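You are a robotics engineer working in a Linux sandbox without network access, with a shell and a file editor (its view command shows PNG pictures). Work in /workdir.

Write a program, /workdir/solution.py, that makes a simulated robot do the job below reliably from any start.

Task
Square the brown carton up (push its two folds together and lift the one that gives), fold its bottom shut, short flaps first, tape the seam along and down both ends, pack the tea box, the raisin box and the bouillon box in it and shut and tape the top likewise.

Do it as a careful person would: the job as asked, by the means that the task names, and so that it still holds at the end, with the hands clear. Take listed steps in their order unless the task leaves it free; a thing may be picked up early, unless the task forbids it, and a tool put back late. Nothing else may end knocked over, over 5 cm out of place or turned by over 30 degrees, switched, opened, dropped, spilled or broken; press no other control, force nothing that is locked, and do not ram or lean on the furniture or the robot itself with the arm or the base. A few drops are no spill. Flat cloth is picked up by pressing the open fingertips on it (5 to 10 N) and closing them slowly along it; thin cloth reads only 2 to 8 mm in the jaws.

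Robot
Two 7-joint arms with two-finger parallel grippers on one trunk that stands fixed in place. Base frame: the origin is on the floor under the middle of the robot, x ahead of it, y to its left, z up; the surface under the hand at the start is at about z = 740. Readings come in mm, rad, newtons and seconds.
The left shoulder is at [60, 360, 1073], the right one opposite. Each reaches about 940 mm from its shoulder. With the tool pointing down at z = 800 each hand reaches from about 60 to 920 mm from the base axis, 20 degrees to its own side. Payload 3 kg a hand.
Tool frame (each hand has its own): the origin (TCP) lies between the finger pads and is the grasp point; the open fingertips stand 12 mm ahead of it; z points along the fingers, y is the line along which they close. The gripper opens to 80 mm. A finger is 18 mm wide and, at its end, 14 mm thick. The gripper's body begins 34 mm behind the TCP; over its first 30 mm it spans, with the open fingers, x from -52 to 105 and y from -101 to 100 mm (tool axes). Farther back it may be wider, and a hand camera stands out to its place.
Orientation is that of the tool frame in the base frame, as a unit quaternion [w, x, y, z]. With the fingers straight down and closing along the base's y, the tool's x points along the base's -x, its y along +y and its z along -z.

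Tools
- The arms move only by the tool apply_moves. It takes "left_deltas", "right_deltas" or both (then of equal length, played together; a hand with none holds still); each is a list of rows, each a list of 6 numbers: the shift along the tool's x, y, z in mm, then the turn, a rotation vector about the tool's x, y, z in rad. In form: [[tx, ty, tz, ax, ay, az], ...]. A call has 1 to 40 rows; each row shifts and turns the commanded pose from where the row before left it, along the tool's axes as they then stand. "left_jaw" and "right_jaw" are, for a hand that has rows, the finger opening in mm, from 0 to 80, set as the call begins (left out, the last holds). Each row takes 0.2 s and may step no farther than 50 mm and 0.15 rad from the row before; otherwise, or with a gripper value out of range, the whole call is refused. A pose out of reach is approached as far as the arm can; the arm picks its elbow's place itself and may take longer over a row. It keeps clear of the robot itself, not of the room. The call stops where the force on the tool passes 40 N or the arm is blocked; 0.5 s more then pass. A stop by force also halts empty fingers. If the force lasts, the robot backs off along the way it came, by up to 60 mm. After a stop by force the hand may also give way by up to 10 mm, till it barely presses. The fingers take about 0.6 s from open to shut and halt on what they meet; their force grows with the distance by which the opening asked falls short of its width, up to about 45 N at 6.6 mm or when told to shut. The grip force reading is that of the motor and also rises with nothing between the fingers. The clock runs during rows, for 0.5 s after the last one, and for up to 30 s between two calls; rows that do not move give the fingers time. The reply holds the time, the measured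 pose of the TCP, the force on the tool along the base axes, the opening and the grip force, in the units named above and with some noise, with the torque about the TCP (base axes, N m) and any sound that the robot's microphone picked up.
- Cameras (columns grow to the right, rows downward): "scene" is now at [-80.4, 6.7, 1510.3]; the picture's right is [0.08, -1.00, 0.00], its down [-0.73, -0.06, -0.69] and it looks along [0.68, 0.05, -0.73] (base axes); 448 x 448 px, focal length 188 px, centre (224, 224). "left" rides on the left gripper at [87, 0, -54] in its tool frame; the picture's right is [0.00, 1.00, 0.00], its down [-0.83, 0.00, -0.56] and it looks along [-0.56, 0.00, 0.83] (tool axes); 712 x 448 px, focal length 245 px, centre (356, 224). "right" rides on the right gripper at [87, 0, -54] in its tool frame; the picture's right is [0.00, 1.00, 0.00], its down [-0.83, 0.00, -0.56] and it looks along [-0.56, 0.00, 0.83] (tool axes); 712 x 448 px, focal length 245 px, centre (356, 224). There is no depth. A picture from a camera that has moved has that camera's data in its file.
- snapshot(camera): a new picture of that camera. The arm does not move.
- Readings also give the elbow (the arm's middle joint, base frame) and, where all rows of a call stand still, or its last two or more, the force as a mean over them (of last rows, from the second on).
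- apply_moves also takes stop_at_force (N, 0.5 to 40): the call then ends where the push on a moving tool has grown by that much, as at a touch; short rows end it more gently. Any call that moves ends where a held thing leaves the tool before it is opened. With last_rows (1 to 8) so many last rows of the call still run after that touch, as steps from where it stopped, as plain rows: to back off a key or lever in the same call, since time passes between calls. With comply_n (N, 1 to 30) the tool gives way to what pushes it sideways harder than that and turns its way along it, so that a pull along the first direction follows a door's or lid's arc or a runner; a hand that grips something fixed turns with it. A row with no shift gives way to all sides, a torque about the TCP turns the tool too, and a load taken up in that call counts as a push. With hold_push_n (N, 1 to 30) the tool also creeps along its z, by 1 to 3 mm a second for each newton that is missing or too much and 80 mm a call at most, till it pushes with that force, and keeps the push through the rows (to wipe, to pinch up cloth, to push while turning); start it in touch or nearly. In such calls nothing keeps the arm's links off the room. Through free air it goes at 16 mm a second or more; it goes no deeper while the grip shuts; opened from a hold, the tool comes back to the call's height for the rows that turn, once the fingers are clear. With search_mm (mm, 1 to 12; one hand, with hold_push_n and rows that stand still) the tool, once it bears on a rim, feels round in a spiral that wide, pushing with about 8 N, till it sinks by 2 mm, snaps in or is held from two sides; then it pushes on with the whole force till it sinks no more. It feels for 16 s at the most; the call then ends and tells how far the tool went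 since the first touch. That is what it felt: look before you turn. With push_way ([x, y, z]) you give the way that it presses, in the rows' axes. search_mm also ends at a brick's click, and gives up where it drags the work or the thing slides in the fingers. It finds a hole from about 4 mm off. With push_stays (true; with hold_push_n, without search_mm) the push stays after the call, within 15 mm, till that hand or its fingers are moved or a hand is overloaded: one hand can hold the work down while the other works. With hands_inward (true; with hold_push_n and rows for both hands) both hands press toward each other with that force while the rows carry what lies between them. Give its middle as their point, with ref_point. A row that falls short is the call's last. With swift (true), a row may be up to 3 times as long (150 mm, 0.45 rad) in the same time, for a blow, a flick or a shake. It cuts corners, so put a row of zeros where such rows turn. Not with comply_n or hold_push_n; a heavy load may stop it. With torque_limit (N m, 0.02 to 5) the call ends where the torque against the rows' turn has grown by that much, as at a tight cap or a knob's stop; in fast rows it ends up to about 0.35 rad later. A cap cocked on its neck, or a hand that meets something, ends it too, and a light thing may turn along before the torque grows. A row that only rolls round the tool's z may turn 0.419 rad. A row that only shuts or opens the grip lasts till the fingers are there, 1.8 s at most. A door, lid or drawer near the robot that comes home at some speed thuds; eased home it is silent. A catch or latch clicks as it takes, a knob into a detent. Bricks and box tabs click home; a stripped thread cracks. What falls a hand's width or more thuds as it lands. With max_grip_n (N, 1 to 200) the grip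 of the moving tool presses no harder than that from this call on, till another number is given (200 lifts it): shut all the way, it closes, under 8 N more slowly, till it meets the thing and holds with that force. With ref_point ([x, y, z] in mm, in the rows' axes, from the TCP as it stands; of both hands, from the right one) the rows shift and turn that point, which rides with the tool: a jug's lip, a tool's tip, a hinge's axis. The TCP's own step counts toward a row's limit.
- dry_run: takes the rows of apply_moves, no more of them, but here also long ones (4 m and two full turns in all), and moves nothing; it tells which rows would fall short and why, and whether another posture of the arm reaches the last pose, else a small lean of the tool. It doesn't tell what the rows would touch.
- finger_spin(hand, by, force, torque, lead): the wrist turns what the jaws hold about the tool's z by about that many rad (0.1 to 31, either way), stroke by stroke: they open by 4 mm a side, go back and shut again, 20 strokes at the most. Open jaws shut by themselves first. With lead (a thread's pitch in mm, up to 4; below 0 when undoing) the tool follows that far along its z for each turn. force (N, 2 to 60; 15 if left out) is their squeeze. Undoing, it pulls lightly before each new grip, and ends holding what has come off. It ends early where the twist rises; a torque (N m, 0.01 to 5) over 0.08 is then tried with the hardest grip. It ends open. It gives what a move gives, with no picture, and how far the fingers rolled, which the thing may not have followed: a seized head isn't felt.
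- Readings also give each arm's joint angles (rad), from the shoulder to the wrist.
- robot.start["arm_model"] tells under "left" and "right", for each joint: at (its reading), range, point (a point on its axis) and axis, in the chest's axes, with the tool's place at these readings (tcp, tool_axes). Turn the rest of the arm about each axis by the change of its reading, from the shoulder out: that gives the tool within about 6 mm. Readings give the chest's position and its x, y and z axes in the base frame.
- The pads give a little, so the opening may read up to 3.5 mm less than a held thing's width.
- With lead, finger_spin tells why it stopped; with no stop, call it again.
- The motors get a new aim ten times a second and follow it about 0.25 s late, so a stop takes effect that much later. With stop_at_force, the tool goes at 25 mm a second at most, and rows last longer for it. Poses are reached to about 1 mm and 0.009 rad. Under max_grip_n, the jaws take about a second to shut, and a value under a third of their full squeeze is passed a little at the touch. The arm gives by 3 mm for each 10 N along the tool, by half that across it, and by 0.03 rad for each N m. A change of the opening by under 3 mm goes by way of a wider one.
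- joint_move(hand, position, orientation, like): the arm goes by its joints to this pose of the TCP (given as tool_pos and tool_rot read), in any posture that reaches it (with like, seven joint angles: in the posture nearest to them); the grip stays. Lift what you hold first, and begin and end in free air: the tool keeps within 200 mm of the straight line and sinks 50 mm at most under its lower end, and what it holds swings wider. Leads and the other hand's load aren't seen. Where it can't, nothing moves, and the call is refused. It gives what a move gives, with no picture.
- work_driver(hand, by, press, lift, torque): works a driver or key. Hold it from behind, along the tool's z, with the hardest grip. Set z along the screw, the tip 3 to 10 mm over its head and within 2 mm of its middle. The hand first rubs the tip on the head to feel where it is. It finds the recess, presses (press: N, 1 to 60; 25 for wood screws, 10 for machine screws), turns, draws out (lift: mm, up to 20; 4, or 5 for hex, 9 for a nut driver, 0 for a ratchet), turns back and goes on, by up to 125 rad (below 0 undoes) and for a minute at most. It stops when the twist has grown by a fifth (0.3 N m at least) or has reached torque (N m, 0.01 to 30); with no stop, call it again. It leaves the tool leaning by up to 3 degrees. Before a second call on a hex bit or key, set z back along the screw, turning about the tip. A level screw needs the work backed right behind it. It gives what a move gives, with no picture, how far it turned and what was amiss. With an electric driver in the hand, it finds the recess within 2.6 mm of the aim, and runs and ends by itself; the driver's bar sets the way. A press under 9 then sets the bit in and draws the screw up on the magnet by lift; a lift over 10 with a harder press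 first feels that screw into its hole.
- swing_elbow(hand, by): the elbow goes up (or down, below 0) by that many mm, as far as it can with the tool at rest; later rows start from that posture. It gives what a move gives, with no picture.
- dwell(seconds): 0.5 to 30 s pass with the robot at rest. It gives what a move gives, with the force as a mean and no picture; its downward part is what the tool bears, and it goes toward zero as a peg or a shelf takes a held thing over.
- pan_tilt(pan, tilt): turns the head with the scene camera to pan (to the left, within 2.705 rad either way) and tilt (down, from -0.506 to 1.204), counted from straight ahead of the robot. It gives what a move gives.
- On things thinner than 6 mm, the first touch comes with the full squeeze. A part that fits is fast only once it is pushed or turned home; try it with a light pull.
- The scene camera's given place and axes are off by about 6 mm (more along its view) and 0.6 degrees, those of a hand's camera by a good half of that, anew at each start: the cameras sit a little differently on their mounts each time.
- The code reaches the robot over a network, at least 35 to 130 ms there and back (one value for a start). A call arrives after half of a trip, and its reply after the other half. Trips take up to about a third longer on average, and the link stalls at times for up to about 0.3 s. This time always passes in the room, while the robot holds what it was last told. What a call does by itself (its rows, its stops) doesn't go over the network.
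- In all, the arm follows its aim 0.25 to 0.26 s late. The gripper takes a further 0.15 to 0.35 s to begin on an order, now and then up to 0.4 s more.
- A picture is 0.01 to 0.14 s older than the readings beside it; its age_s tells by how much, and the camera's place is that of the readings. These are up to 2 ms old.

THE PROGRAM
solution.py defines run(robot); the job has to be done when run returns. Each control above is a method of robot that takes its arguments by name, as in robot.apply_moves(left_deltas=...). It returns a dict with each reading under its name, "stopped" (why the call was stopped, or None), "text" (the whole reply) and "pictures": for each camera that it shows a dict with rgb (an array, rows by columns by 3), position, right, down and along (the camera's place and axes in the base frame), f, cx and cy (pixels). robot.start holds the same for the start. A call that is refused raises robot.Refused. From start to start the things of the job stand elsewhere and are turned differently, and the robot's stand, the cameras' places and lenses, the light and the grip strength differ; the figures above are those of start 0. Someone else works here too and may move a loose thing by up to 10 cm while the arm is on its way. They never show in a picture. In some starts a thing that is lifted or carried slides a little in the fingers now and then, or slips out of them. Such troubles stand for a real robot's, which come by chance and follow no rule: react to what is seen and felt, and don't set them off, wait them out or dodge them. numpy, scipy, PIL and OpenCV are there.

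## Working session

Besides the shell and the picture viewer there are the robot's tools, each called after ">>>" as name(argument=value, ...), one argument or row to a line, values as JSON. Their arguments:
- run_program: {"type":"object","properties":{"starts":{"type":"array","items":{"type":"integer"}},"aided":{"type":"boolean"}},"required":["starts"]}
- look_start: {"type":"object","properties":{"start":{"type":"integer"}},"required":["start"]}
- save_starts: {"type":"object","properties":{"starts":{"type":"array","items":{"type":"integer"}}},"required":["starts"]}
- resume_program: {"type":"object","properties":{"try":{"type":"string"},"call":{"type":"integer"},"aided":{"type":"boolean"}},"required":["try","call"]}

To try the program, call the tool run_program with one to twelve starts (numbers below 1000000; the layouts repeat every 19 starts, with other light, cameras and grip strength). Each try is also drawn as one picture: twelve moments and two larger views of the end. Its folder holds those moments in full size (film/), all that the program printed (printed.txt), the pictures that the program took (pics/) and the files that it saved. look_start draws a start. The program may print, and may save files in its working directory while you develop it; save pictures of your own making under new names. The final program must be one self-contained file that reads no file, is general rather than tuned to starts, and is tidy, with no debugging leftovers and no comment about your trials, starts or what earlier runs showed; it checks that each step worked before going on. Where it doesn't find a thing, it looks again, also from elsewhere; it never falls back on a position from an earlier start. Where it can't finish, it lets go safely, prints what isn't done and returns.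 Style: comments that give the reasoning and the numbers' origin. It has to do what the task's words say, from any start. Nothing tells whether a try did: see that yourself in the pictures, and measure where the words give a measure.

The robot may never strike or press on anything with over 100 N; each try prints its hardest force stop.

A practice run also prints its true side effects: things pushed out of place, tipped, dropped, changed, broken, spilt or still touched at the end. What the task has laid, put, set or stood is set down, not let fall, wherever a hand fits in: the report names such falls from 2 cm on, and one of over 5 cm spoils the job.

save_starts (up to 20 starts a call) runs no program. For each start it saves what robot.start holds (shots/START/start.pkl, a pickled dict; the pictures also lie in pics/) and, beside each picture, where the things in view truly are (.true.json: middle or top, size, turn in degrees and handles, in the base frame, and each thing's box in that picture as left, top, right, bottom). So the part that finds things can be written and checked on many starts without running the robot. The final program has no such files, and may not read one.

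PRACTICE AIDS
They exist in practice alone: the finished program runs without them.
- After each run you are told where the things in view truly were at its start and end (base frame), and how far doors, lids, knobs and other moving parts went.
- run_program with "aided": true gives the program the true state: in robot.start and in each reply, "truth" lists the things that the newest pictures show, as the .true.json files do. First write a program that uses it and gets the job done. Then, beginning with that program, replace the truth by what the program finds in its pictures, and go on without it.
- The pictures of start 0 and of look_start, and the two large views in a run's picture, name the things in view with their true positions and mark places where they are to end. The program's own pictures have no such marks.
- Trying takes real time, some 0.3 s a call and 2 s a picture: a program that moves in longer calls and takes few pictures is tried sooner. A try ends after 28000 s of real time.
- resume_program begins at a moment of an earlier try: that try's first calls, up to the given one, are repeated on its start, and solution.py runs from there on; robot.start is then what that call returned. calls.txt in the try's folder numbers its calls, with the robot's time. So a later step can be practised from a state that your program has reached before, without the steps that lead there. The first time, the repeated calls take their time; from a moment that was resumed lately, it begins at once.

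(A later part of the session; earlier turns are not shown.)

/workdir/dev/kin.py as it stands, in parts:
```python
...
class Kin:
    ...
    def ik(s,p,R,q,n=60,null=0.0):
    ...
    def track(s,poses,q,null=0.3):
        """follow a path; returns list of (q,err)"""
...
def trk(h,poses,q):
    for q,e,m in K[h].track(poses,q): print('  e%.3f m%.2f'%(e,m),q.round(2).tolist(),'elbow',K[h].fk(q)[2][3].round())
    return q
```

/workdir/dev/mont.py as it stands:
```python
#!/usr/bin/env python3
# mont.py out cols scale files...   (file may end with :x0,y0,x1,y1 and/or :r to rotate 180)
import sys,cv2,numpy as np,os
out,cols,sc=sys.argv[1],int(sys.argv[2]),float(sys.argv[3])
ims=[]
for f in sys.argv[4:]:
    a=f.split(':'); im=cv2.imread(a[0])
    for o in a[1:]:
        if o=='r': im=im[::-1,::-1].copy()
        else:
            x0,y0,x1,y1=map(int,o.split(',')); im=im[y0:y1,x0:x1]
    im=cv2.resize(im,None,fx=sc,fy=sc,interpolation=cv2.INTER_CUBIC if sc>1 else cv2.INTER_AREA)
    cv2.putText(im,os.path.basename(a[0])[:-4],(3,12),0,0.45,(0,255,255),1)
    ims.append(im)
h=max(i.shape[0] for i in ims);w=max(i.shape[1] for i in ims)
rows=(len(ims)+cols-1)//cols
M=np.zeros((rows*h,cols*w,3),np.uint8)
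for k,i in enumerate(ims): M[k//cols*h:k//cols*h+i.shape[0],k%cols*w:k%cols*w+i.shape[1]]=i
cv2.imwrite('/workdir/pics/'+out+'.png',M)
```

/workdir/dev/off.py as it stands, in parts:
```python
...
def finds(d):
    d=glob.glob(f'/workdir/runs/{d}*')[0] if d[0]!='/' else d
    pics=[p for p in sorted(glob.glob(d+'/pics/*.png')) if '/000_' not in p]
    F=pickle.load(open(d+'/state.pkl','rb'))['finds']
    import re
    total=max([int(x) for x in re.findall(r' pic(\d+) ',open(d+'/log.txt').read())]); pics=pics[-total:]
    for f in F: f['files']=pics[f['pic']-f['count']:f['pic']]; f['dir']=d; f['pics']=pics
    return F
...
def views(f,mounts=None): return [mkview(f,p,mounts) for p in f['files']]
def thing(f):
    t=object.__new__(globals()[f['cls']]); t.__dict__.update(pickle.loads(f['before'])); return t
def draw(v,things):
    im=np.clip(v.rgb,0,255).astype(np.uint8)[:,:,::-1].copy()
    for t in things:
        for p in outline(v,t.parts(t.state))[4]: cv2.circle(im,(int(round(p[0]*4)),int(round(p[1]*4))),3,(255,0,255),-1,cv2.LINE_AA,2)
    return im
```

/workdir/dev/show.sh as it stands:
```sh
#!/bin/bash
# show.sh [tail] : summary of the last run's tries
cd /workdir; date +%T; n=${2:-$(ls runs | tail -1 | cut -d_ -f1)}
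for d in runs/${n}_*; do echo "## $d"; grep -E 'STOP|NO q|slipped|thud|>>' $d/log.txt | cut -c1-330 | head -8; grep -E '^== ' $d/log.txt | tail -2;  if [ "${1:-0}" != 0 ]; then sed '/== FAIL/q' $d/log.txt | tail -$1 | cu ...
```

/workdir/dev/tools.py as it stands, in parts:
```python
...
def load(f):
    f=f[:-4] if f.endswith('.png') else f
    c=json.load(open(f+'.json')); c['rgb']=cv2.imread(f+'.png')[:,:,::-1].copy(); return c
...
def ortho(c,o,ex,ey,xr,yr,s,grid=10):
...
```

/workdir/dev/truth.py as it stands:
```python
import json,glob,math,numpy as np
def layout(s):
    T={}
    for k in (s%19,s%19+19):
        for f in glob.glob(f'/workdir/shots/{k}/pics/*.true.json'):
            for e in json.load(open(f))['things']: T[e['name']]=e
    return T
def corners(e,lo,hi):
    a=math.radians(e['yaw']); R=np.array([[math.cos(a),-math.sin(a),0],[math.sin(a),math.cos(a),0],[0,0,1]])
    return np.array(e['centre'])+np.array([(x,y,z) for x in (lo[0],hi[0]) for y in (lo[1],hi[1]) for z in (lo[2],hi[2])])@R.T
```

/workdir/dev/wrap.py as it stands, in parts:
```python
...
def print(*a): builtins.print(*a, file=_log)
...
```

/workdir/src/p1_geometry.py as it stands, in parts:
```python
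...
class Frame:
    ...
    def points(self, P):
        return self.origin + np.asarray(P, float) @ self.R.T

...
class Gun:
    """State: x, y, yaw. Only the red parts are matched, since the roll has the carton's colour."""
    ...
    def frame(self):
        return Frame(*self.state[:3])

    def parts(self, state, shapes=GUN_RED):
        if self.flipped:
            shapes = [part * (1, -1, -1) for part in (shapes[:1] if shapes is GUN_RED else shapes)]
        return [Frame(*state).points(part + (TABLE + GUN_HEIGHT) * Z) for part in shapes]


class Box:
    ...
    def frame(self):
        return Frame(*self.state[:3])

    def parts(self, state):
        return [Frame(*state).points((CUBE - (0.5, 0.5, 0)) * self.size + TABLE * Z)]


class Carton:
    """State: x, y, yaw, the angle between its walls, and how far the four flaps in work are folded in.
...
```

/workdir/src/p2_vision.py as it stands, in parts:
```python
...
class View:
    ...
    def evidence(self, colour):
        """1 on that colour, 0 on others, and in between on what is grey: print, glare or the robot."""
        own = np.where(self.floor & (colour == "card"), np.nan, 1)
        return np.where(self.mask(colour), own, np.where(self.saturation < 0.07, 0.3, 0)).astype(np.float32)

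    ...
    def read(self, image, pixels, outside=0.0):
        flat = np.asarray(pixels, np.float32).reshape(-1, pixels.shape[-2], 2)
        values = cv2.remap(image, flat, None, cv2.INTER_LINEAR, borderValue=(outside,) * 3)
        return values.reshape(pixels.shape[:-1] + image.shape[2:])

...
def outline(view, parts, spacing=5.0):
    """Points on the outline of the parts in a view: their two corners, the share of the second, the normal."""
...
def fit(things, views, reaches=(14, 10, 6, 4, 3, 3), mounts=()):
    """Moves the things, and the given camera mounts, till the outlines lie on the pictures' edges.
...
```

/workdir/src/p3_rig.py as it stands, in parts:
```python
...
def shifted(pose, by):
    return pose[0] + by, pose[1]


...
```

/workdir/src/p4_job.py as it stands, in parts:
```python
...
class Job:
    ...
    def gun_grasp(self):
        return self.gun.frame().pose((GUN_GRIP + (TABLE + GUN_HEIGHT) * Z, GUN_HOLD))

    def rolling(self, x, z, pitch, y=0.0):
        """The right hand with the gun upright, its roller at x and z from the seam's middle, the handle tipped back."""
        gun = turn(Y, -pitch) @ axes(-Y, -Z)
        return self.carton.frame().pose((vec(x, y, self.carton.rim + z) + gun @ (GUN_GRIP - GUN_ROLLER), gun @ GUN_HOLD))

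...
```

>>> run_program(
  starts=[1,12,16],
  aided=true,
)

```text
start 1: the program ran to its end; ended at 648 s after 302 calls; force stops 0; side effects: none; picture: runs/045_start1/film.png
truly, at the start (base frame, mm): brown carton middle [773.0, -269.0, 742.0], turned -111.0 degrees; tea box middle [723.0, 14.0, 760.0], turned 32.0 degrees; brown carton inside top [731.0, -253.0, 818.0], turned -111.0 degrees; raisin box middle [832.0, -16.0, 755.0], turned -99.0 degrees; bouillon box middle [746.0, 189.0, 756.0], turned 85.0 degrees; brown carton back bottom flap middle [635.0, -376.0, 751.0], turned to 0.0 degrees (shut 90.0, open 0.0); brown carton right bottom flap middle [628.0, -405.0, 744.0], turned to -0.0 degrees (shut 90.0, open 0.0); brown carton front bottom flap middle [690.0, -237.0, 742.0], turned to 0.0 degrees (shut 90.0, open 0.0); brown carton left bottom flap middle [705.0, -210.0, 748.0], turned to 0.0 degrees (shut 90.0, open 0.0); brown carton back wall middle [718.0, -409.0, 751.0], turned to 178.0 degrees (shut 90.0, open 0.0)
truly, at the end (base frame, mm): brown carton middle [670.0, 50.0, 792.0], turned 1.0 degrees; brown carton front top flap middle [671.0, 12.0, 843.0], turned to 90.3 degrees (shut 90.0, open 0.0); brown carton back top flap middle [678.0, -65.0, 843.0], turned to 90.3 degrees (shut 90.0, open 0.0); brown carton left top flap middle [606.0, -26.0, 839.0], turned to 90.0 degrees (shut 90.0, open 0.0); brown carton back wall middle [679.0, -103.0, 792.0], turned to 92.6 degrees (shut 90.0, open 0.0); brown carton right top flap middle [743.0, -27.0, 839.0], turned to 90.0 degrees (shut 90.0, open 0.0); brown carton left wall middle [568.0, -28.0, 792.0], turned to 87.4 degrees (shut 90.0, open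 0.0); brown carton right wall middle [781.0, -25.0, 792.0], turned to 87.4 degrees (shut 90.0, open 0.0)
truly, parts that move: brown carton back bottom flap turns from 90 (shut) to 0 (open) degrees: 0 at the start, -0.8 to 90.3 on the way, 90 at the end; brown carton right bottom flap turns from 90 (shut) to 0 (open) degrees: -0 at the start, -0 to 113.7 on the way, 89.7 at the end; brown carton front bottom flap turns from 90 (shut) to 0 (open) degrees: 0 at the start, -1.2 to 90.3 on the way, 90 at the end; brown carton left bottom flap turns from 90 (shut) to 0 (open) degrees: 0 at the start, 0 to 115.7 on the way, 89.7 at the end; brown carton back wall turns from 90 (shut) to 0 (open) degrees: 178 at the start, 46.9 to 178 on the way, 92.6 at the end; brown carton left wall turns from 90 (shut) to 0 (open) degrees: 2 at the start, 2 to 133.1 on the way, 87.4 at the end; brown carton back top flap turns from 90 (shut) to 0 (open) degrees: 0 at the start, -1.1 to 90.3 on the way, 90.3 at the end; brown carton front top flap turns from 90 (shut) to 0 (open) degrees: 0 at the start, -126.4 to 90.3 on the way, 90.3 at the end
ok

start 12: the program ran to its end; ended at 10 s after 12 calls; force stops 0; side effects: none; picture: runs/045_start12/film.png
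truly, at the start (base frame, mm): brown carton middle [711.0, -83.0, 742.0], turned -82.0 degrees; tea box middle [690.0, 248.0, 760.0], turned -150.0 degrees; brown carton inside top [667.0, -89.0, 818.0], turned -82.0 degrees; raisin box middle [867.0, 195.0, 755.0], turned 22.0 degrees; bouillon box middle [687.0, 390.0, 756.0], turned -153.0 degrees; brown carton back bottom flap middle [642.0, -243.0, 751.0], turned to 0.0 degrees (shut 90.0, open 0.0); brown carton front bottom flap middle [623.0, -95.0, 742.0], turned to 0.0 degrees (shut 90.0, open 0.0); brown carton left bottom flap middle [623.0, -64.0, 748.0], turned to 0.0 degrees (shut 90.0, open 0.0); brown carton back wall middle [730.0, -232.0, 751.0], turned to 178.0 degrees (shut 90.0, open 0.0); brown carton left wall middle [707.0, -53.0, 748.0], turned to 2.0 degrees (shut 90.0, open 0.0); brown carton back top flap middle [818.0, -220.0, 751.0], turned to 0.0 degrees (shut 90.0, open 0.0); brown carton left top flap middle [791.0, -42.0, 748.0], turned to 0.0 degrees (shut 90.0, open 0.0); brown carton front top flap middle [799.0, -71.0, 742.0], turned to 0.0 degrees (shut 90.0, open 0.0)
truly, at the end (base frame, mm): brown carton middle [711.0, -83.0, 742.0], turned -82.0 degrees; tea box middle [690.0, 248.0, 760.0], turned -150.0 degrees; brown carton inside top [667.0, -89.0, 818.0], turned -82.0 degrees; raisin box middle [867.0, 195.0, 755.0], turned 22.0 degrees; bouillon box middle [687.0, 390.0, 756.0], turned -153.0 degrees; red tape gun middle [753.0, -503.0, 769.0], turned 10.0 degrees; brown carton right bottom flap middle [650.0, -273.0, 744.0], turned to -0.0 degrees (shut 90.0, open 0.0); brown carton left wall middle [707.0, -53.0, 748.0], turned to 2.0 degrees (shut 90.0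, open 0.0); brown carton right wall middle [734.0, -262.0, 744.0], turned to 2.0 degrees (shut 90.0, open 0.0); brown carton left top flap middle [791.0, -42.0, 748.0], turned to 0.0 degrees (shut 90.0, open 0.0); brown carton back bottom flap middle [642.0, -243.0, 751.0], turned to 0.0 degrees (shut 90.0, open 0.0); brown carton left bottom flap middle [623.0, -64.0, 748.0], turned to 0.0 degrees (shut 90.0, open 0.0); brown carton back wall middle [730.0, -232.0, 751.0], turned to 178.0 degrees (shut 90.0, open 0.0); brown carton right top flap middle [819.0, -250.0, 744.0], turned to -0.0 degrees (shut 90.0, open 0.0); brown carton front top flap middle [799.0, -71.0, 742.0], turned to 0.0 degrees (shut 90.0, open 0.0); brown carton front bottom flap middle [623.0, -95.0, 742.0], turned to 0.0 degrees (shut 90.0, open 0.0)
truly, parts that move: brown carton back bottom flap turns from 90 (shut) to 0 (open) degrees: 0 at the start, 0 to 0 on the way, 0 at the end; brown carton front bottom flap turns from 90 (shut) to 0 (open) degrees: 0 at the start, 0 to 0 on the way, 0 at the end; brown carton left bottom flap turns from 90 (shut) to 0 (open) degrees: 0 at the start, 0 to 0 on the way, 0 at the end; brown carton back wall turns from 90 (shut) to 0 (open) degrees: 178 at the start, 178 to 178 on the way, 178 at the end; brown carton left wall turns from 90 (shut) to 0 (open) degrees: 2 at the start, 2 to 2 on the way, 2 at the end; brown carton back top flap turns from 90 (shut) to 0 (open) degrees: 0 at the start, 0 to 0 on the way, 0 at the end; brown carton left top flap turns from 90 (shut) to 0 (open) degrees: 0 at the start, 0 to 0 on the way, 0 at the end; brown carton front top flap turns from 90 (shut) to 0 (open) degrees: 0 at the start, 0 to 0 on the way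, 0 at the end
FAIL 0 Trouble('the tape gun is not to be seen')

start 16: the program ran to its end; ended at 267 s after 134 calls; force stops 0; side effects: tape gun is still touched; picture: runs/045_start16/film.png
truly, at the start (base frame, mm): tea box middle [664.0, 102.0, 760.0], turned 87.0 degrees; brown carton inside top [704.0, -119.0, 818.0], turned -128.0 degrees; raisin box middle [790.0, 109.0, 755.0], turned 85.0 degrees; bouillon box middle [839.0, 234.0, 756.0], turned -127.0 degrees; brown carton back bottom flap middle [576.0, -209.0, 751.0], turned to 0.0 degrees (shut 90.0, open 0.0); brown carton right bottom flap middle [561.0, -235.0, 744.0], turned to -0.0 degrees (shut 90.0, open 0.0); brown carton back wall middle [646.0, -264.0, 751.0], turned to 178.0 degrees (shut 90.0, open 0.0); brown carton back top flap middle [715.0, -320.0, 751.0], turned to 0.0 degrees (shut 90.0, open 0.0); brown carton front bottom flap middle [670.0, -92.0, 742.0], turned to 0.0 degrees (shut 90.0, open 0.0); brown carton left bottom flap middle [692.0, -70.0, 748.0], turned to 0.0 degrees (shut 90.0, open 0.0); brown carton left wall middle [758.0, -123.0, 748.0], turned to 2.0 degrees (shut 90.0, open 0.0); brown carton front top flap middle [809.0, -202.0, 742.0], turned to 0.0 degrees (shut 90.0, open 0.0); brown carton left top flap middle [824.0, -176.0, 748.0], turned to 0.0 degrees (shut 90.0, open 0.0)
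truly, at the end (base frame, mm): brown carton middle [659.0, 55.0, 866.0], turned 180.0 degrees; tea box middle [574.0, 401.0, 760.0], turned 90.0 degrees; brown carton inside top [659.0, -22.0, 911.0], turned 180.0 degrees; raisin box middle [573.0, 293.0, 755.0], turned 90.0 degrees; bouillon box middle [648.0, 332.0, 756.0], turned -90.0 degrees; red tape gun middle [470.0, -240.0, 1094.0], turned -3.0 degrees; brown carton front bottom flap middle [659.0, 17.0, 917.0], turned to 90.3 degrees (shut 90.0, open 0.0); brown carton right bottom flap middle [587.0, -23.0, 913.0], turned to 90.0 degrees (shut 90.0, open 0.0); brown carton back bottom flap middle [652.0, -61.0, 917.0], turned to 90.3 degrees (shut 90.0, open 0.0); brown carton right wall middle [548.0, -22.0, 866.0], turned to 87.4 degrees (shut 90.0, open 0.0); brown carton front top flap middle [659.0, 54.0, 778.0], turned to 1.8 degrees (shut 90.0, open 0.0); brown carton right top flap middle [548.0, -21.0, 782.0], turned to -0.0 degrees (shut 90.0, open 0.0); brown carton back top flap middle [652.0, -99.0, 778.0], turned to -0.3 degrees (shut 90.0, open 0.0)
truly, parts that move: brown carton back bottom flap turns from 90 (shut) to 0 (open) degrees: 0 at the start, -0.6 to 90.3 on the way, 90.3 at the end; brown carton right bottom flap turns from 90 (shut) to 0 (open) degrees: -0 at the start, -0 to 113.8 on the way, 90 at the end; brown carton back wall turns from 90 (shut) to 0 (open) degrees: 178 at the start, 46.5 to 178 on the way, 92.6 at the end; brown carton back top flap turns from 90 (shut) to 0 (open) degrees: 0 at the start, -0.3 to 2.9 on the way, -0.3 at the end; brown carton front bottom flap turns from 90 (shut) to 0 (open) degrees: 0 at the start, -1 to 90.3 on the way, 90.3 at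 the end; brown carton left bottom flap turns from 90 (shut) to 0 (open) degrees: 0 at the start, 0 to 114.7 on the way, 90 at the end; brown carton left wall turns from 90 (shut) to 0 (open) degrees: 2 at the start, 2 to 133.5 on the way, 87.4 at the end; brown carton front top flap turns from 90 (shut) to 0 (open) degrees: 0 at the start, -1.4 to 1.8 on the way, 1.8 at the end
FAIL 7 Trouble('a pose is out of reach')
```

```bash
cd /workdir; dev/show.sh 6;  n=$(ls runs | tail -1 | cut -d_ -f1); grep -E 'ERR|TAPE' runs/${n}*/log.txt
```

```text
18:08:48
## runs/045_start1
== 12 tape the top (call 266, 561s)
== END ok 648s
 #300 645s taped pic66 left
 #301 645s taped pic67 right
TAPE [0.55, 0.52, 0.48, 0.56, 0.58, 0.56, 0.57] [0.33, 0.55]
 #302 648s taped L(609,112,1033)w0 R(608,-171,1034)w0
== END ok 648s
ERR [[1.52, 2.71, 4.16], [0.25, 0.4, 0.74]]
## runs/045_start12
  FIND#9 tape gun NO q[0.43] (0,0,0) err(-753.0 503.0 -10.0)
== 0 find the things (call 0, 0s)
== FAIL in 0: Trouble('the tape gun is not to be seen')
 #7 8s overview L(689,191,1020)w0 R(690,-500,1020)w0
 #8 8s overview pic5 left
 #9 8s overview pic6 right | Rb=0 Rt=0 
  FIND#9 carton ok q[0.54] (724,-156,97,178,0,0,0,0) err(2.6 1.2 -0.5)
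  FIND#9 tape gun NO q[0.43] (0,0,0) err(-753.0 503.0 -10.0)
== FAIL in 0: Trouble('the tape gun is not to be seen')
## runs/045_start16
 #131 267s roll_tape L(598,106,1094)w80 R(427,-238,1116)F(0,0,-5)w22 | gun(470,-240,1094)y-3t90  >> right hand out of reach, approached as far as the arm can: row 5 (row 5: joint 5, 6 at its end (1 is at the shoulder); short by 17.0 mm and 0.017 rad)
== 7 tape the bottom (call 108, 206s)
== FAIL in 7: Trouble('a pose is out of reach')
 #127 259s roll_tape L(712,-29,933)F(0,0,12)w80 R(362,-18,959)F(0,0,-4)w22 | gun(410,-20,959)y-3t90 
 #128 261s roll_tape L(712,-29,933)F(0,0,14)w80 R(336,-18,1002)F(-1,1,-4)w22 | gun(382,-19,990)y-3t90 
 #129 263s roll_tape L(712,-29,933)F(1,0,14)w80 R(317,-17,1003)F(0,0,-4)w22 heard=snap | gun(363,-18,990)y-3t90 
 #130 265s roll_tape L(696,95,1042)w80 R(345,-146,1082)F(1,0,-4)w22 | carton(659,55,866)y180t90 gun(390,-148,1066)y-3t89 Ft=2 
 #131 267s roll_tape L(598,106,1094)w80 R(427,-238,1116)F(0,0,-5)w22 | gun(470,-240,1094)y-3t90  >> right hand out of reach, approached as far as the arm can: row 5 (row 5: joint 5, 6 at its end (1 is at the shoulder); short by 17.0 mm and 0.017 rad)
== FAIL in 7: Trouble('a pose is out of reach')
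runs/045_start1/log.txt:TAPE [0.58, 0.52, 0.52, 0.57, 0.58, 0.57, 0.58] [0.33, 0.54]
runs/045_start1/log.txt:TAPE [0.55, 0.52, 0.48, 0.56, 0.58, 0.56, 0.57] [0.33, 0.55]
runs/045_start1/log.txt:ERR [[1.52, 2.71, 4.16], [0.25, 0.4, 0.74]]
runs/045_start12/log.txt:ERR [[0.7, 1.21, 1.33], [0.25, 0.31, 0.37]]
runs/045_start16/log.txt:ERR [[1.52, 2.68, 4.19], [0.24, 0.39, 0.54]]
```

```bash
cd /workdir; d=runs/045_start1; sed -n '/== 9/,$p' $d/log.txt | grep -v 'pic[0-9]* [a-z]*$' | grep -v '^ #[0-9]* [0-9]*s see_carton' | sed 's/ L([0-9,-]*)F([0-9,-]*)w80 R/ R/' | cut -c1-150; ls $d/pics/*.png | tail -8 | tr '\n' ' '; dev/mont.py m 3 0.7 $(ls $d/pics/*.png | tail -6 | sed 's/$/:r/')
```

```text
== 9 spread the top flaps (call 178, 375s)
 #179 378s pinch_flap R(669,-105,944)w50
 #180 381s pinch_flap R(670,-106,894)w50
 #181 382s pinch_flap R(670,-106,894)w3 | carton(671,47,792)y-1t90 
 #182 384s bend L(674,22,976)w70
 #183 390s bend L(677,97,827)F(0,0,6)w70 | carton(671,48,792)y-1t90 Ft=-126 
 #184 394s bend L(674,71,990)w70 | carton(671,47,792)y-1t90 Ft=-65 
 #185 396s flare L(605,212,1032)w70
 #186 399s swivel R(750,-31,894)w3 | carton(597,-34,792)y90t90 
 #187 401s swivel R(750,-31,894)w40
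 #188 402s swivel R(749,-31,976)w40
  FIND#191 carton ok q[0.84] (674,-31,90,93,2,2,-66,1) err(0.3 -1.0 0.0)
 #192 406s bend L(673,53,974)w70 R(674,-116,975)w70
 #193 412s bend L(674,130,827)F(0,1,3)w70 R(675,-192,827)F(1,0,3)w70 | carton(598,-32,792)y87t90 Lt=-118 Rt=-117 
 #194 414s bend L(676,99,984)w71 R(673,-161,984)w70 | carton(597,-32,792)y87t90 Rt=-60 Lt=-60 
  FIND#197 carton ok q[0.83] (674,-33,87,93,-59,-59,-64,1) err(-0.3 -0.5 0.4)
== 10 pack the boxes (call 197, 416s)
 #198 418s pack R(605,-300,1034)w0
 #199 419s pack L(607,210,1035)w0
 #200 422s hover L(775,287,882)w80
  FIND#201 raisin box ok q[1.0] (779,288,90) err(-0.5 -0.3 0.8)
 #202 423s take L(779,288,818)w70
 #203 426s take L(778,287,772)w70
 #204 427s take L(778,287,772)w54 | raisin(778,288,755)y-90 
 #205 429s take L(778,288,968)F(0,0,-2)w54 | raisin(778,290,950)y-90 
 #206 433s pack_box L(670,-79,901)w54 | raisin(668,-85,885)y-3t22 
 #207 438s pack_box L(668,-80,793)w54 | raisin(667,-87,777)y-3t22 
 #208 440s pack_box L(669,-80,793)w61 | raisin(667,-91,762)y-4 
 #209 441s pack_box L(668,-82,990)w61
  FIND#211 carton ok q[0.84] (675,-34,88,93,-60,-62,-61,0) err(0.6 -1.2 0.9)
 #212 445s pack L(606,209,1033)w0
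 #213 447s hover L(701,294,884)w80
  FIND#214 bouillon box ok q[1.0] (701,293,90) err(-0.7 -0.8 -0.1)
 #215 448s take L(702,294,820)w61
 #216 451s take L(701,292,775)w61
 #217 452s take L(701,292,775)w45 | bouillon(701,294,756)y90 
 #218 454s take L(702,294,968)F(0,1,-2)w45 | bouillon(701,296,949)y90 
 #219 458s pack_box L(672,16,903)w45 | bouillon(670,23,885)y177t22 
 #220 463s pack_box L(674,16,792)w45 | bouillon(672,24,774)y178t22 
 #221 464s pack_box L(674,16,792)w52 | bouillon(672,28,763)y176 
 #222 466s pack_box L(671,14,992)w52
  FIND#224 carton ok q[0.83] (674,-34,88,93,-60,-62,-61,0) err(-0.4 -1.6 1.0)
 #225 470s pack L(606,210,1033)w0
 #226 471s hover L(622,278,892)w80
  FIND#227 tea box ok q[0.94] (622,277,90) err(0.1 -1.5 0.2)
 #228 473s take L(622,275,827)w72
 #229 475s take L(623,276,781)w72
 #230 477s take L(623,276,781)w55 | tea(623,278,760)y90 
 #231 480s take L(620,276,968)w54 | tea(620,279,947)y90 
 #232 483s pack_box L(668,-34,902)w54 | tea(666,-33,881)y177t1 
 #233 488s pack_box L(668,-33,792)w54 | tea(666,-32,772)y178t1 
 #234 489s pack_box L(669,-32,793)F(0,0,3)w64 | tea(666,-32,764)y178 bouillon(672,34,764)y176t3 
 #235 491s pack_box L(672,-34,991)w64 | bouillon(672,34,763)y176 
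  FIND#237 carton ok q[0.81] (674,-34,88,93,-60,-62,-61,1) err(0.0 -1.9 0.9)
  FIND#240 carton ok q[0.85] (674,-33,88,93,-59,-60,-61,1) err(-0.1 -0.3 0.6)
== 11 fold the top shut (call 240, 495s)
 #241 498s fold_short_flaps L(694,186,843)w0 R(674,-252,842)w0
 #242 507s fold_short_flaps L(686,34,844)F(0,2,5)w0 R(682,-100,845)F(0,-2,5)w0 | carton(598,-33,792)y88t90 tea(667,-32,763)y179 raisin(669,-91,762)y-3
 #243 510s fold_short_flaps L(689,126,1028)w0 R(679,-192,1030)w0 | carton(597,-33,792)y88t90 tea(666,-32,764)y179 raisin(668,-91,762)y-3 bouillon(671,
  FIND#246 carton ok q[0.9] (673,-33,88,93,61,60,-63,1) err(-0.8 -1.3 -0.3)
 #247 515s pinch_flap R(749,-36,944)w50
 #248 518s pinch_flap R(749,-37,892)w50
 #249 520s pinch_flap R(749,-37,892)w3 | carton(596,-32,792)y88t90 tea(666,-31,764)y179 raisin(667,-90,762)y-3 
 #250 524s swivel R(674,-106,896)w3 | carton(672,46,792)y0t89 tea(676,-24,765)y91t1 raisin(617,-28,764)y-91t1 bouillon(742,-26,765)y89t1 
 #251 526s swivel R(674,-107,895)w40 | carton(672,46,792)y0t90 tea(675,-23,763)y91 raisin(616,-27,762)y-91 bouillon(741,-26,763)y89 
 #252 528s swivel R(672,-103,975)w40
  FIND#255 carton ok q[0.94] (674,-31,1,93,60,60,-63,0) err(-1.5 -0.8 0.6)
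 #256 532s fold_long_flaps L(674,-11,912)w80 R(673,-151,914)w80
 #257 535s fold_long_flaps L(673,-8,846)F(0,-1,5)w80 | carton(671,46,792)y0t90 tea(674,-23,763)y91 Lt=98 Rt=98 
 #258 540s fold_long_flaps R(674,-68,873)F(2,3,7)w80 | tea(675,-23,763)y91 bouillon(741,-25,763)y89 Bt=73 
 #259 542s fold_long_flaps L(674,-7,967)w80 R(674,-68,872)F(1,1,6)w80 | Bt=74 Lt=88 Rt=89 
 #260 543s fold_long_flaps R(674,-66,859)F(-2,2,16)w80 | Bt=90 Lt=90 
 #261 546s fold_long_flaps L(637,151,842)w80 R(674,-66,859)F(-3,2,17)w80
 #262 554s fold_long_flaps R(674,-66,859)F(-2,1,16)w80 | Ft=82 
 #263 556s hold_seam R(674,-66,859)F(0,2,17)w80 | carton(671,46,792)y1t90 raisin(616,-27,762)y-90 bouillon(741,-26,763)y89 Ft=90 
 #264 559s hold_seam R(606,-172,1034)w80
  FIND#266 carton ok q[0.86] (673,-31,0,93,90,90,88,91) err(-1.9 -0.1 -0.5)
== 12 tape the top (call 266, 561s)
 #267 564s hover R(837,-651,931)w80
  FIND#268 tape gun ok q[1.0] (877,-637,-5) err(0.4 0.0 0.3)
 #269 566s take R(835,-651,814)w38
 #270 569s take R(834,-650,770)F(1,0,2)w38
 #271 570s take R(833,-651,769)F(-1,0,3)w22
 #272 573s take R(835,-651,948)F(0,0,-4)w22 | gun(879,-637,948)y-5 
 #273 578s fetch_gun R(676,-33,1083)F(0,-1,-4)w22 | gun(717,-33,1062)y-1t89 
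 #275 583s roll_tape R(842,-31,973)F(0,0,-4)w22 | raisin(616,-28,762)y-90 gun(859,-31,931)y-107t89 
 #276 585s roll_tape R(824,-31,975)F(5,0,-4)w22 heard=rip | gun(843,-31,933)y-21t89 
 #277 594s roll_tape R(666,-32,1016)F(0,-1,3)w22 heard=snap, rip, rip, rip | gun(707,-32,996)y-1t90 
 #278 596s roll_tape R(616,-33,1016)F(1,0,4)w22 heard=rip | gun(657,-33,996)y0t90 
 #279 598s roll_tape L(706,60,930)w80 R(616,-32,1016)F(0,0,5)w22 | carton(671,46,792)y0t90 raisin(616,-27,762)y-91 bouillon(741,-25,763)y89 gun(657,-3
 #280 602s roll_tape R(496,-35,1016)F(0,0,4)w22 heard=rip, rip, rip | gun(537,-34,996)y-1t90 
 #281 605s roll_tape R(496,-34,1016)F(1,0,5)w22
 #282 610s roll_tape R(394,-35,926)F(-2,0,-4)w22 heard=rip | gun(439,-35,928)y0t90 
 #283 612s press R(395,-35,926)F(-6,0,-3)w22 heard=rip | carton(672,46,792)y0t90 raisin(617,-27,762)y-91 bouillon(742,-25,763)y89 gun(441,-35,927)y0t9
 #284 615s roll_tape R(395,-35,887)F(-5,1,-4)w22 heard=rip, snap, rip | tea(676,-23,763)y91 gun(441,-35,888)y0t90 
 #285 616s roll_tape R(380,-35,887)F(0,0,-5)w22 | gun(426,-35,889)y0t90 
 #286 619s roll_tape R(356,-35,931)F(0,0,-4)w22 | gun(400,-36,920)y-1t89 
 #287 620s roll_tape R(335,-36,930)F(0,0,-4)w22 heard=snap | gun(379,-36,920)y0t89 
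 #288 622s roll_tape L(708,92,969)w80 R(366,-166,1008)F(0,0,-4)w22 | carton(670,50,792)y1t90 tea(674,-19,763)y91 raisin(615,-23,762)y-90 bouillon(741,
 #289 625s roll_tape L(606,111,1034)w80 R(485,-284,1056)F(0,-1,-4)w22 | gun(526,-284,1034)y0t90 
 #291 631s put R(836,-651,808)F(1,-1,-4)w22 | gun(880,-637,808)y-5t1 
 #292 634s put R(836,-650,769)F(0,0,-3)w22 TOUCH | gun(880,-636,769)y-4t1 
 #293 634s put R(837,-650,770)F(1,0,2)w38 | gun(880,-636,769)y-4 
 #294 636s put R(834,-649,877)w38
 #295 637s tape R(835,-649,978)w38
  FIND#298 carton ok q[0.96] (673,-27,1,92,86,90,86,87) err(-1.2 -0.7 -0.2)
 #299 645s taped L(799,90,910)w0 R(540,-91,909)w0
TAPE [0.55, 0.52, 0.48, 0.56, 0.58, 0.56, 0.57] [0.33, 0.55]
 #302 648s taped L(609,112,1033)w0 R(608,-171,1034)w0
== END ok 648s
ERR [[1.52, 2.71, 4.16], [0.25, 0.4, 0.74]]
runs/045_start1/pics/310_right.png runs/045_start1/pics/312_right.png runs/045_start1/pics/319_right.png runs/045_start1/pics/336_right.png runs/045_start1/pics/344_left.png runs/045_start1/pics/345_right.png runs/045_start1/pics/347_left.png runs/045_start1/pics/348_right.png 
```

View /workdir/pics/m.png

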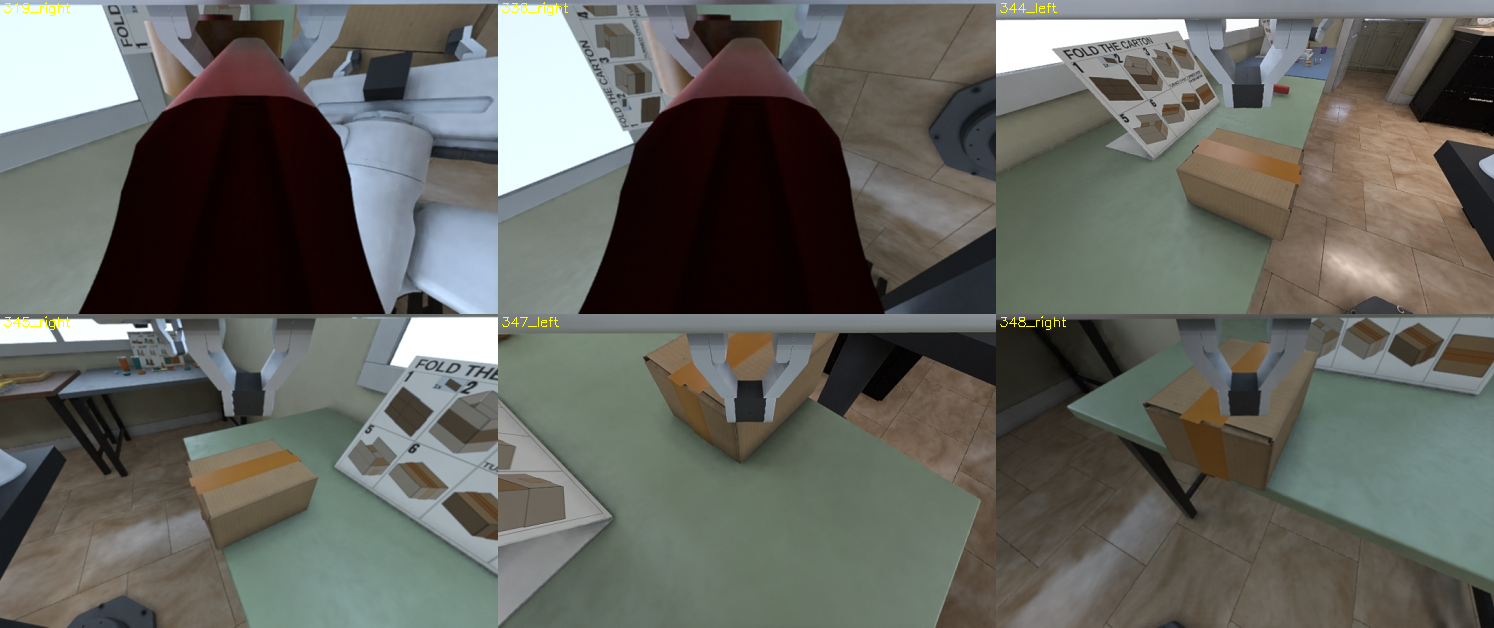

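```bash
cd /workdir; d=runs/045_start1; grep heard $d/log.txt runs/045_start16/log.txt -h | sed 's/ L([0-9,-]*)F([0-9,-]*)w80 R/ R/' | cut -c1-100 | head -20; ls $d/pics/*.png | sed -n '38,48p' | sed 's/.*pics.//' | tr '\n' ' '; P=($(ls $d/pics/*.png)); grep 'taped pic' $d/log.txt; python3 - <<'E'
import sys; sys.path.insert(0,'/workdir/dev')
from off import *
from tools import ortho
F=finds('045_start1'); P=F[-1]['pics']; import re
idx=[int(x)-1 for x in re.findall(r'taped pic(\d+)',open(F[0]['dir']+'/log.txt').read())]
ims=[]
for k,i in enumerate(idx):
    f=[f for f in F if f['pic']<=i][-1]; t=thing(f); t.state=f['after']; fr=t.frame(); e=1 if k%2==0 else -1
    ims.append(ortho(load(P[i]),fr.points((e*108.5,0,t.rim)),fr.R@Y*e,Z,(-60,60),(-110,20),3,20))
cv2.imwrite('/workdir/pics/m.png',np.clip(np.hstack(ims)*1.5,0,255))
E
```

```text
 #141 291s roll_tape R(669,-32,1089)F(1,0,4)w22 heard=rip, rip, rip, rip | gun(710,-36,1069)y-5t89 
 #142 293s roll_tape R(619,-31,1089)F(1,-1,4)w22 heard=rip, rip | gun(660,-35,1069)y-4t89 
 #144 299s roll_tape R(502,-25,1089)F(0,0,4)w22 heard=rip, rip | gun(542,-29,1070)y-5t89 
 #146 308s roll_tape R(398,-21,1000)F(-2,0,-3)w22 heard=rip, rip | gun(444,-25,1001)y-4t90 
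 #148 312s roll_tape R(401,-20,959)F(-5,0,-3)w22 heard=rip | gun(446,-24,960)y-4t90 
 #151 317s roll_tape R(340,-19,1002)F(0,0,-4)w22 heard=snap | gun(385,-23,992)y-4t89 
 #276 585s roll_tape R(824,-31,975)F(5,0,-4)w22 heard=rip | gun(843,-31,933)y-21t89 
 #277 594s roll_tape R(666,-32,1016)F(0,-1,3)w22 heard=snap, rip, rip, rip | gun(707,-32,996)y-1t90 
 #278 596s roll_tape R(616,-33,1016)F(1,0,4)w22 heard=rip | gun(657,-33,996)y0t90 
 #280 602s roll_tape R(496,-35,1016)F(0,0,4)w22 heard=rip, rip, rip | gun(537,-34,996)y-1t90 
 #282 610s roll_tape R(394,-35,926)F(-2,0,-4)w22 heard=rip | gun(439,-35,928)y0t90 
 #283 612s press R(395,-35,926)F(-6,0,-3)w22 heard=rip | carton(672,46,792)y0t90 raisin(617,-27,762)
 #284 615s roll_tape R(395,-35,887)F(-5,1,-4)w22 heard=rip, snap, rip | tea(676,-23,763)y91 gun(441,
 #287 620s roll_tape R(335,-36,930)F(0,0,-4)w22 heard=snap | gun(379,-36,920)y0t89 
 #120 238s roll_tape R(649,-30,1086)w23 heard=rip | gun(692,-31,1067)y-3t89 
 #121 240s roll_tape R(599,-28,1086)F(1,0,2)w23 heard=rip | gun(642,-29,1067)y-3t89 
 #123 246s roll_tape R(482,-24,1087)w23 heard=rip, rip, rip | gun(525,-25,1067)y-3t89 
 #125 255s roll_tape R(377,-19,999)F(-5,0,-4)w22 heard=rip, rip | gun(425,-20,998)y-3t90 
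 #126 258s roll_tape R(377,-19,958)F(-4,0,-3)w22 heard=rip | gun(425,-21,957)y-3t90 
 #129 263s roll_tape R(317,-17,1003)F(0,0,-4)w22 heard=snap | gun(363,-18,990)y-3t90 
162_right.png 168_right.png 188_right.png 196_left.png 197_right.png 199_left.png 200_right.png 214_left.png 215_right.png 228_left.png 229_right.png  #164 343s taped pic40 left
 #165 343s taped pic41 right
 #300 645s taped pic66 left
 #301 645s taped pic67 right[ WARN:0@0.470] global loadsave.cpp:1063 imwrite_ Unsupported depth image for selected encoder is fallbacked to CV_8U.
```

View /workdir/pics/m.png

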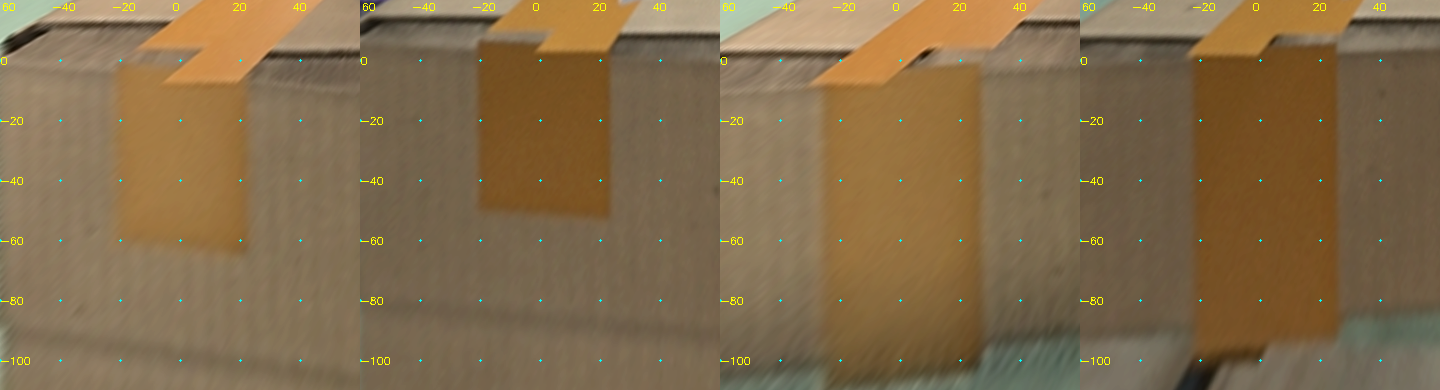

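```bash
cd /workdir/dev; python3 - <<'E'
from off import *
F=finds('045_start12'); f=F[1]; V=views(f); e=f['truth']['red tape gun']
g=Gun(); g.state[:]=*e['centre'][:2],e['yaw']; print(fit([g],V),g.state)
for v in V:
    h=Gun(); h.state[:]=g.state; print(round(fit([h],[v]),2),h.state,len(outline(v,h.parts(h.state))[0]),v.cast)
ims=[draw(v,[g]) for v in V[1::2]]; ms=[cv2.cvtColor((v.evidence('red')*255).astype(np.uint8),8) for v in V[1::2]]
cv2.imwrite('/workdir/pics/m.png',cv2.resize(np.vstack([np.hstack(ims),np.hstack(ms)]),None,fx=.7,fy=.7,interpolation=3))
import kin
K=kin.K['right']; print(K.rng.T)
j=object.__new__(Job)
for x0,rim in ((645,False),(645,True),(675,False)):
  j.carton=Carton('standing',rim,x0,-30,0); j.gun=Gun(); j.gun.state[:]=790,-470,14
  q=K.ik(*j.gun_grasp(),[0.035,0.061,-0.003,2.147,0,0.932,0.033])[0]
  P=[shifted(j.gun_grasp(),180*Z),j.rolling(95,90,40,-150),j.rolling(135,-45,0),j.rolling(0,7,40),j.rolling(-129,7,40),j.rolling(-129,-11,70),j.rolling(-135,-45,70),j.rolling(-215,-40,55),j.rolling(-255,-40,55),j.rolling(-190,20,50,-130),j.rolling(-100,50,40,-250),shifted(j.gun_grasp(),300*Z)]
  print(x0,rim); kin.trk('right',P,q)
E
```

```text
0.4216417910447761 [ 752.94 -497.69   10.74]
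0.0 [ 752.94 -497.69   10.74] 0 [-0.15 -0.15]
0.97 [ 757.98 -502.77   10.42] 70 [-0.15 -0.15]
0.0 [ 752.94 -497.69   10.74] 0 [-0.16 -0.16]
0.97 [ 757.12 -505.79   10.71] 67 [-0.15 -0.15]
0.55 [ 753.61 -525.65    9.21] 33 [-0.15 -0.16]
0.95 [ 752.83 -497.5    10.75] 94 [-0.14 -0.15]
[[-2.9 -1.7 -2.9  0.1 -2.9 -0.6 -3.6]
 [ 2.9  1.7  2.9  3.   2.9  3.1  2.1]]
645 False
  e0.000 m0.90 [-0.29, 0.49, 0.09, 1.81, 0.19, 0.56, -0.61] elbow [ 274. -416. 1313.]
  e0.000 m0.98 [-0.32, 0.05, 0.35, 2.05, 1.45, 1.22, 0.36] elbow [ 159. -363. 1384.]
  e0.000 m0.77 [0.02, 0.91, 0.34, 1.07, 1.07, 1.15, 1.31] elbow [ 356. -326. 1206.]
  e0.000 m0.73 [-0.18, -0.01, 0.58, 2.31, 1.8, 0.95, 0.12] elbow [ 134. -328. 1389.]
  e0.000 m0.36 [-0.08, -0.42, 0.59, 2.68, 2.01, 1.05, 0.14] elbow [  -3. -309. 1390.]
  e0.000 m0.12 [-0.02, -0.35, 0.7, 2.92, 2.46, 1.19, -0.75] elbow [  12. -306. 1392.]
  e0.000 m0.12 [-0.05, -0.2, 0.71, 2.91, 2.48, 1.23, -0.9] elbow [  61. -306. 1395.]
  e0.000 m0.01 [0.22, -0.58, 0.65, 3.02, 2.51, 1.05, -0.35] elbow [ -67. -338. 1373.]
  e0.128 m0.00 [0.47, -0.67, 0.56, 3.04, 2.63, 0.93, -0.37] elbow [ -86. -386. 1364.]
  e0.213 m0.00 [0.64, -0.98, -0.39, 3.04, 1.53, 0.72, 0.06] elbow [ -99. -517. 1311.]
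  e0.007 m0.00 [0.5, -0.6, -0.69, 2.68, 1.1, 1.13, 0.32] elbow [ -26. -467. 1369.]
  e0.000 m0.45 [0.49, 0.48, -0.84, 1.67, 0.65, 0.92, -0.83] elbow [ 261. -323. 1328.]
645 True
  e0.000 m0.90 [-0.29, 0.49, 0.09, 1.81, 0.19, 0.56, -0.61] elbow [ 274. -416. 1313.]
  e0.000 m0.94 [-0.34, 0.16, 0.39, 2.1, 1.48, 1.18, 0.21] elbow [ 188. -373. 1373.]
  e0.000 m0.73 [0.03, 1.0, 0.34, 1.07, 1.09, 1.11, 1.21] elbow [ 367. -324. 1178.]
  e0.000 m0.73 [-0.22, 0.17, 0.63, 2.31, 1.85, 0.92, -0.08] elbow [ 186. -339. 1374.]
  e0.000 m0.35 [-0.17, -0.22, 0.69, 2.69, 2.1, 1.05, -0.1] elbow [  63. -307. 1395.]
  e0.000 m0.18 [-0.17, 0.03, 0.75, 2.86, 2.43, 1.25, -1.09] elbow [ 139. -316. 1387.]
  e0.000 m0.21 [-0.2, 0.22, 0.73, 2.83, 2.39, 1.25, -1.25] elbow [ 198. -331. 1368.]
  e0.000 m0.04 [-0.09, -0.25, 0.89, 3.0, 2.57, 1.22, -0.65] elbow [  37. -294. 1392.]
  e0.097 m0.00 [0.17, -0.33, 0.79, 3.04, 2.72, 1.19, -0.65] elbow [   3. -311. 1391.]
  e0.255 m0.00 [0.28, -0.63, -0.1, 3.04, 1.78, 1.09, -0.27] elbow [ -52. -401. 1377.]
  e0.021 m0.00 [0.09, -0.31, -0.36, 2.7, 1.3, 1.33, 0.04] elbow [  40. -391. 1398.]
  e0.000 m0.43 [0.1, 0.36, -0.36, 1.69, 0.37, 0.84, -0.68] elbow [ 247. -371. 1341.]
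675 False
  e0.000 m0.90 [-0.29, 0.49, 0.09, 1.81, 0.19, 0.56, -0.61] elbow [ 274. -416. 1313.]
  e0.000 m1.09 [-0.32, 0.15, 0.37, 1.95, 1.42, 1.2, 0.39] elbow [ 185. -371. 1374.]
  e0.000 m0.63 [0.07, 1.1, 0.31, 0.74, 1.01, 1.23, 1.43] elbow [ 374. -311. 1147.]
  e0.000 m0.82 [-0.2, 0.08, 0.58, 2.22, 1.75, 0.93, 0.14] elbow [ 162. -334. 1382.]
  e0.000 m0.44 [-0.13, -0.32, 0.6, 2.6, 1.97, 1.04, 0.13] elbow [  31. -309. 1394.]
  e0.000 m0.20 [-0.1, -0.26, 0.69, 2.84, 2.39, 1.18, -0.78] elbow [  46. -306. 1395.]
  e0.000 m0.20 [-0.12, -0.12, 0.7, 2.84, 2.4, 1.21, -0.92] elbow [  92. -310. 1394.]
  e0.000 m0.08 [0.08, -0.5, 0.68, 2.96, 2.43, 1.1, -0.37] elbow [ -39. -316. 1381.]
  e0.012 m0.00 [0.29, -0.6, 0.62, 3.04, 2.54, 1.02, -0.36] elbow [ -72. -349. 1371.]
  e0.074 m0.00 [0.23, -0.74, -0.06, 3.01, 1.67, 1.07, -0.01] elbow [ -88. -400. 1362.]
  e0.000 m0.10 [0.08, -0.37, -0.32, 2.57, 1.28, 1.36, 0.23] elbow [  22. -389. 1396.]
  e0.000 m0.56 [0.08, 0.36, -0.35, 1.69, 0.36, 0.83, -0.68] elbow [ 246. -372. 1341.]
```

View /workdir/pics/m.png

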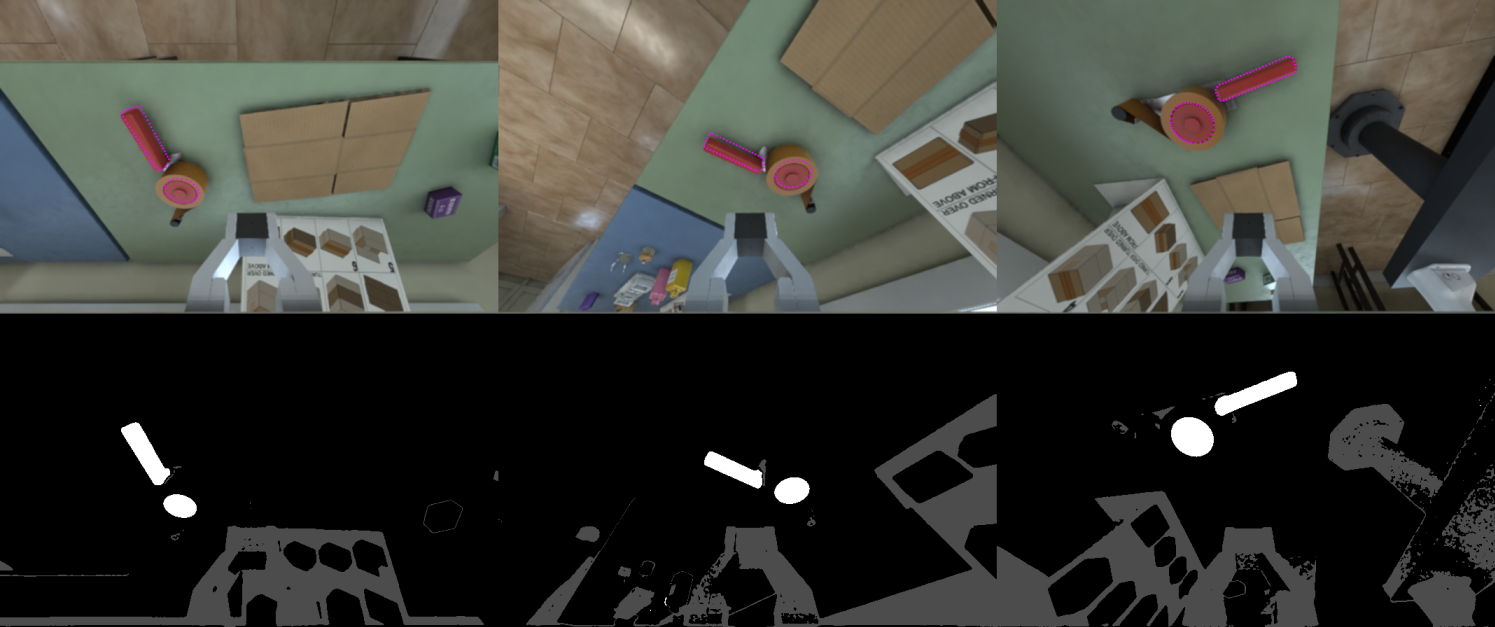

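```bash
cd /workdir/dev; python3 - <<'E'
from off import *
from truth import layout
seen={}
for d in sorted(glob.glob('/workdir/runs/04[2-5]_*')):
    T=pickle.load(open(d+'/state.pkl','rb'))['finds'][-1]['truth']
    if 'leaflet' in T: seen[d.split('start')[1]]=T['leaflet']
seen['17']=layout(17)['leaflet']
for k,e in seen.items(): print(k,{a:b for a,b in e.items() if a in('centre','size','yaw','tilt')})
import kin
K=kin.K['right']
j=object.__new__(Job)
for x0,rim in ((645,False),(645,True)):
  j.carton=Carton('standing',rim,x0,-30,0); j.gun=Gun(); j.gun.state[:]=790,-470,14
  q=K.ik(*j.gun_grasp(),[0.035,0.061,-0.003,2.147,0,0.932,0.033])[0]
  P=[shifted(j.gun_grasp(),180*Z),j.rolling(95,90,40,-150),j.rolling(135,-45,0),j.rolling(0,7,40),j.rolling(-129,7,40),j.rolling(-129,-11,70),j.rolling(-135,-45,70),j.rolling(-190,-40,35),j.rolling(-260,-40,30),j.rolling(-190,50,20,-90),j.rolling(-30,70,35,-230),shifted(j.gun_grasp(),300*Z)]
  print(x0,rim,[(round(e,3),round(float(m),2)) for q,e,m in K.track(P,q)].__repr__().replace('np.float64',''))
from tools import ortho
ims=[]
for s in (8,17):
    f=finds(f'042_start{s}')[0]; ims.append(ortho(load(f['files'][1]),(0,0,740),(0,-1,0),(1,0,0),(-250,500),(500,1150),0.8,100))
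cv2.imwrite('/workdir/pics/m.png',np.hstack(ims))
E
```

```text
17 {'centre': [985.0, -100.0, 873.0], 'size': [420.0, 193.0, 265.0], 'yaw': -110.0, 'tilt': 0}
8 {'centre': [977.0, -199.0, 873.0], 'size': [420.0, 193.0, 265.0], 'yaw': -81.0, 'tilt': 0}
0 {'centre': [1079.0, -270.0, 873.0], 'size': [420.0, 193.0, 265.0], 'yaw': -90.0, 'tilt': 0}
6 {'centre': [1105.0, -75.0, 873.0], 'size': [420.0, 193.0, 265.0], 'yaw': -87.0, 'tilt': 0}
16 {'centre': [1062.0, -83.0, 873.0], 'size': [420.0, 193.0, 265.0], 'yaw': -104.0, 'tilt': 0}
1 {'centre': [1066.0, -219.0, 873.0], 'size': [420.0, 193.0, 265.0], 'yaw': -85.0, 'tilt': 0}
645 False [((0.0), 0.9), ((0.0), 0.98), ((0.0), 0.77), ((0.0), 0.73), ((0.0), 0.36), ((0.0), 0.12), ((0.0), 0.12), ((0.0), 0.14), ((0.0), 0.11), ((0.0), 0.14), ((0.0), 0.39), ((0.0), 0.74)]
645 True [((0.0), 0.9), ((0.0), 0.94), ((0.0), 0.73), ((0.0), 0.73), ((0.0), 0.35), ((0.0), 0.18), ((0.0), 0.21), ((0.0), 0.2), ((0.0), 0.11), ((0.0), 0.12), ((0.0), 0.33), ((0.0), 0.69)]
```

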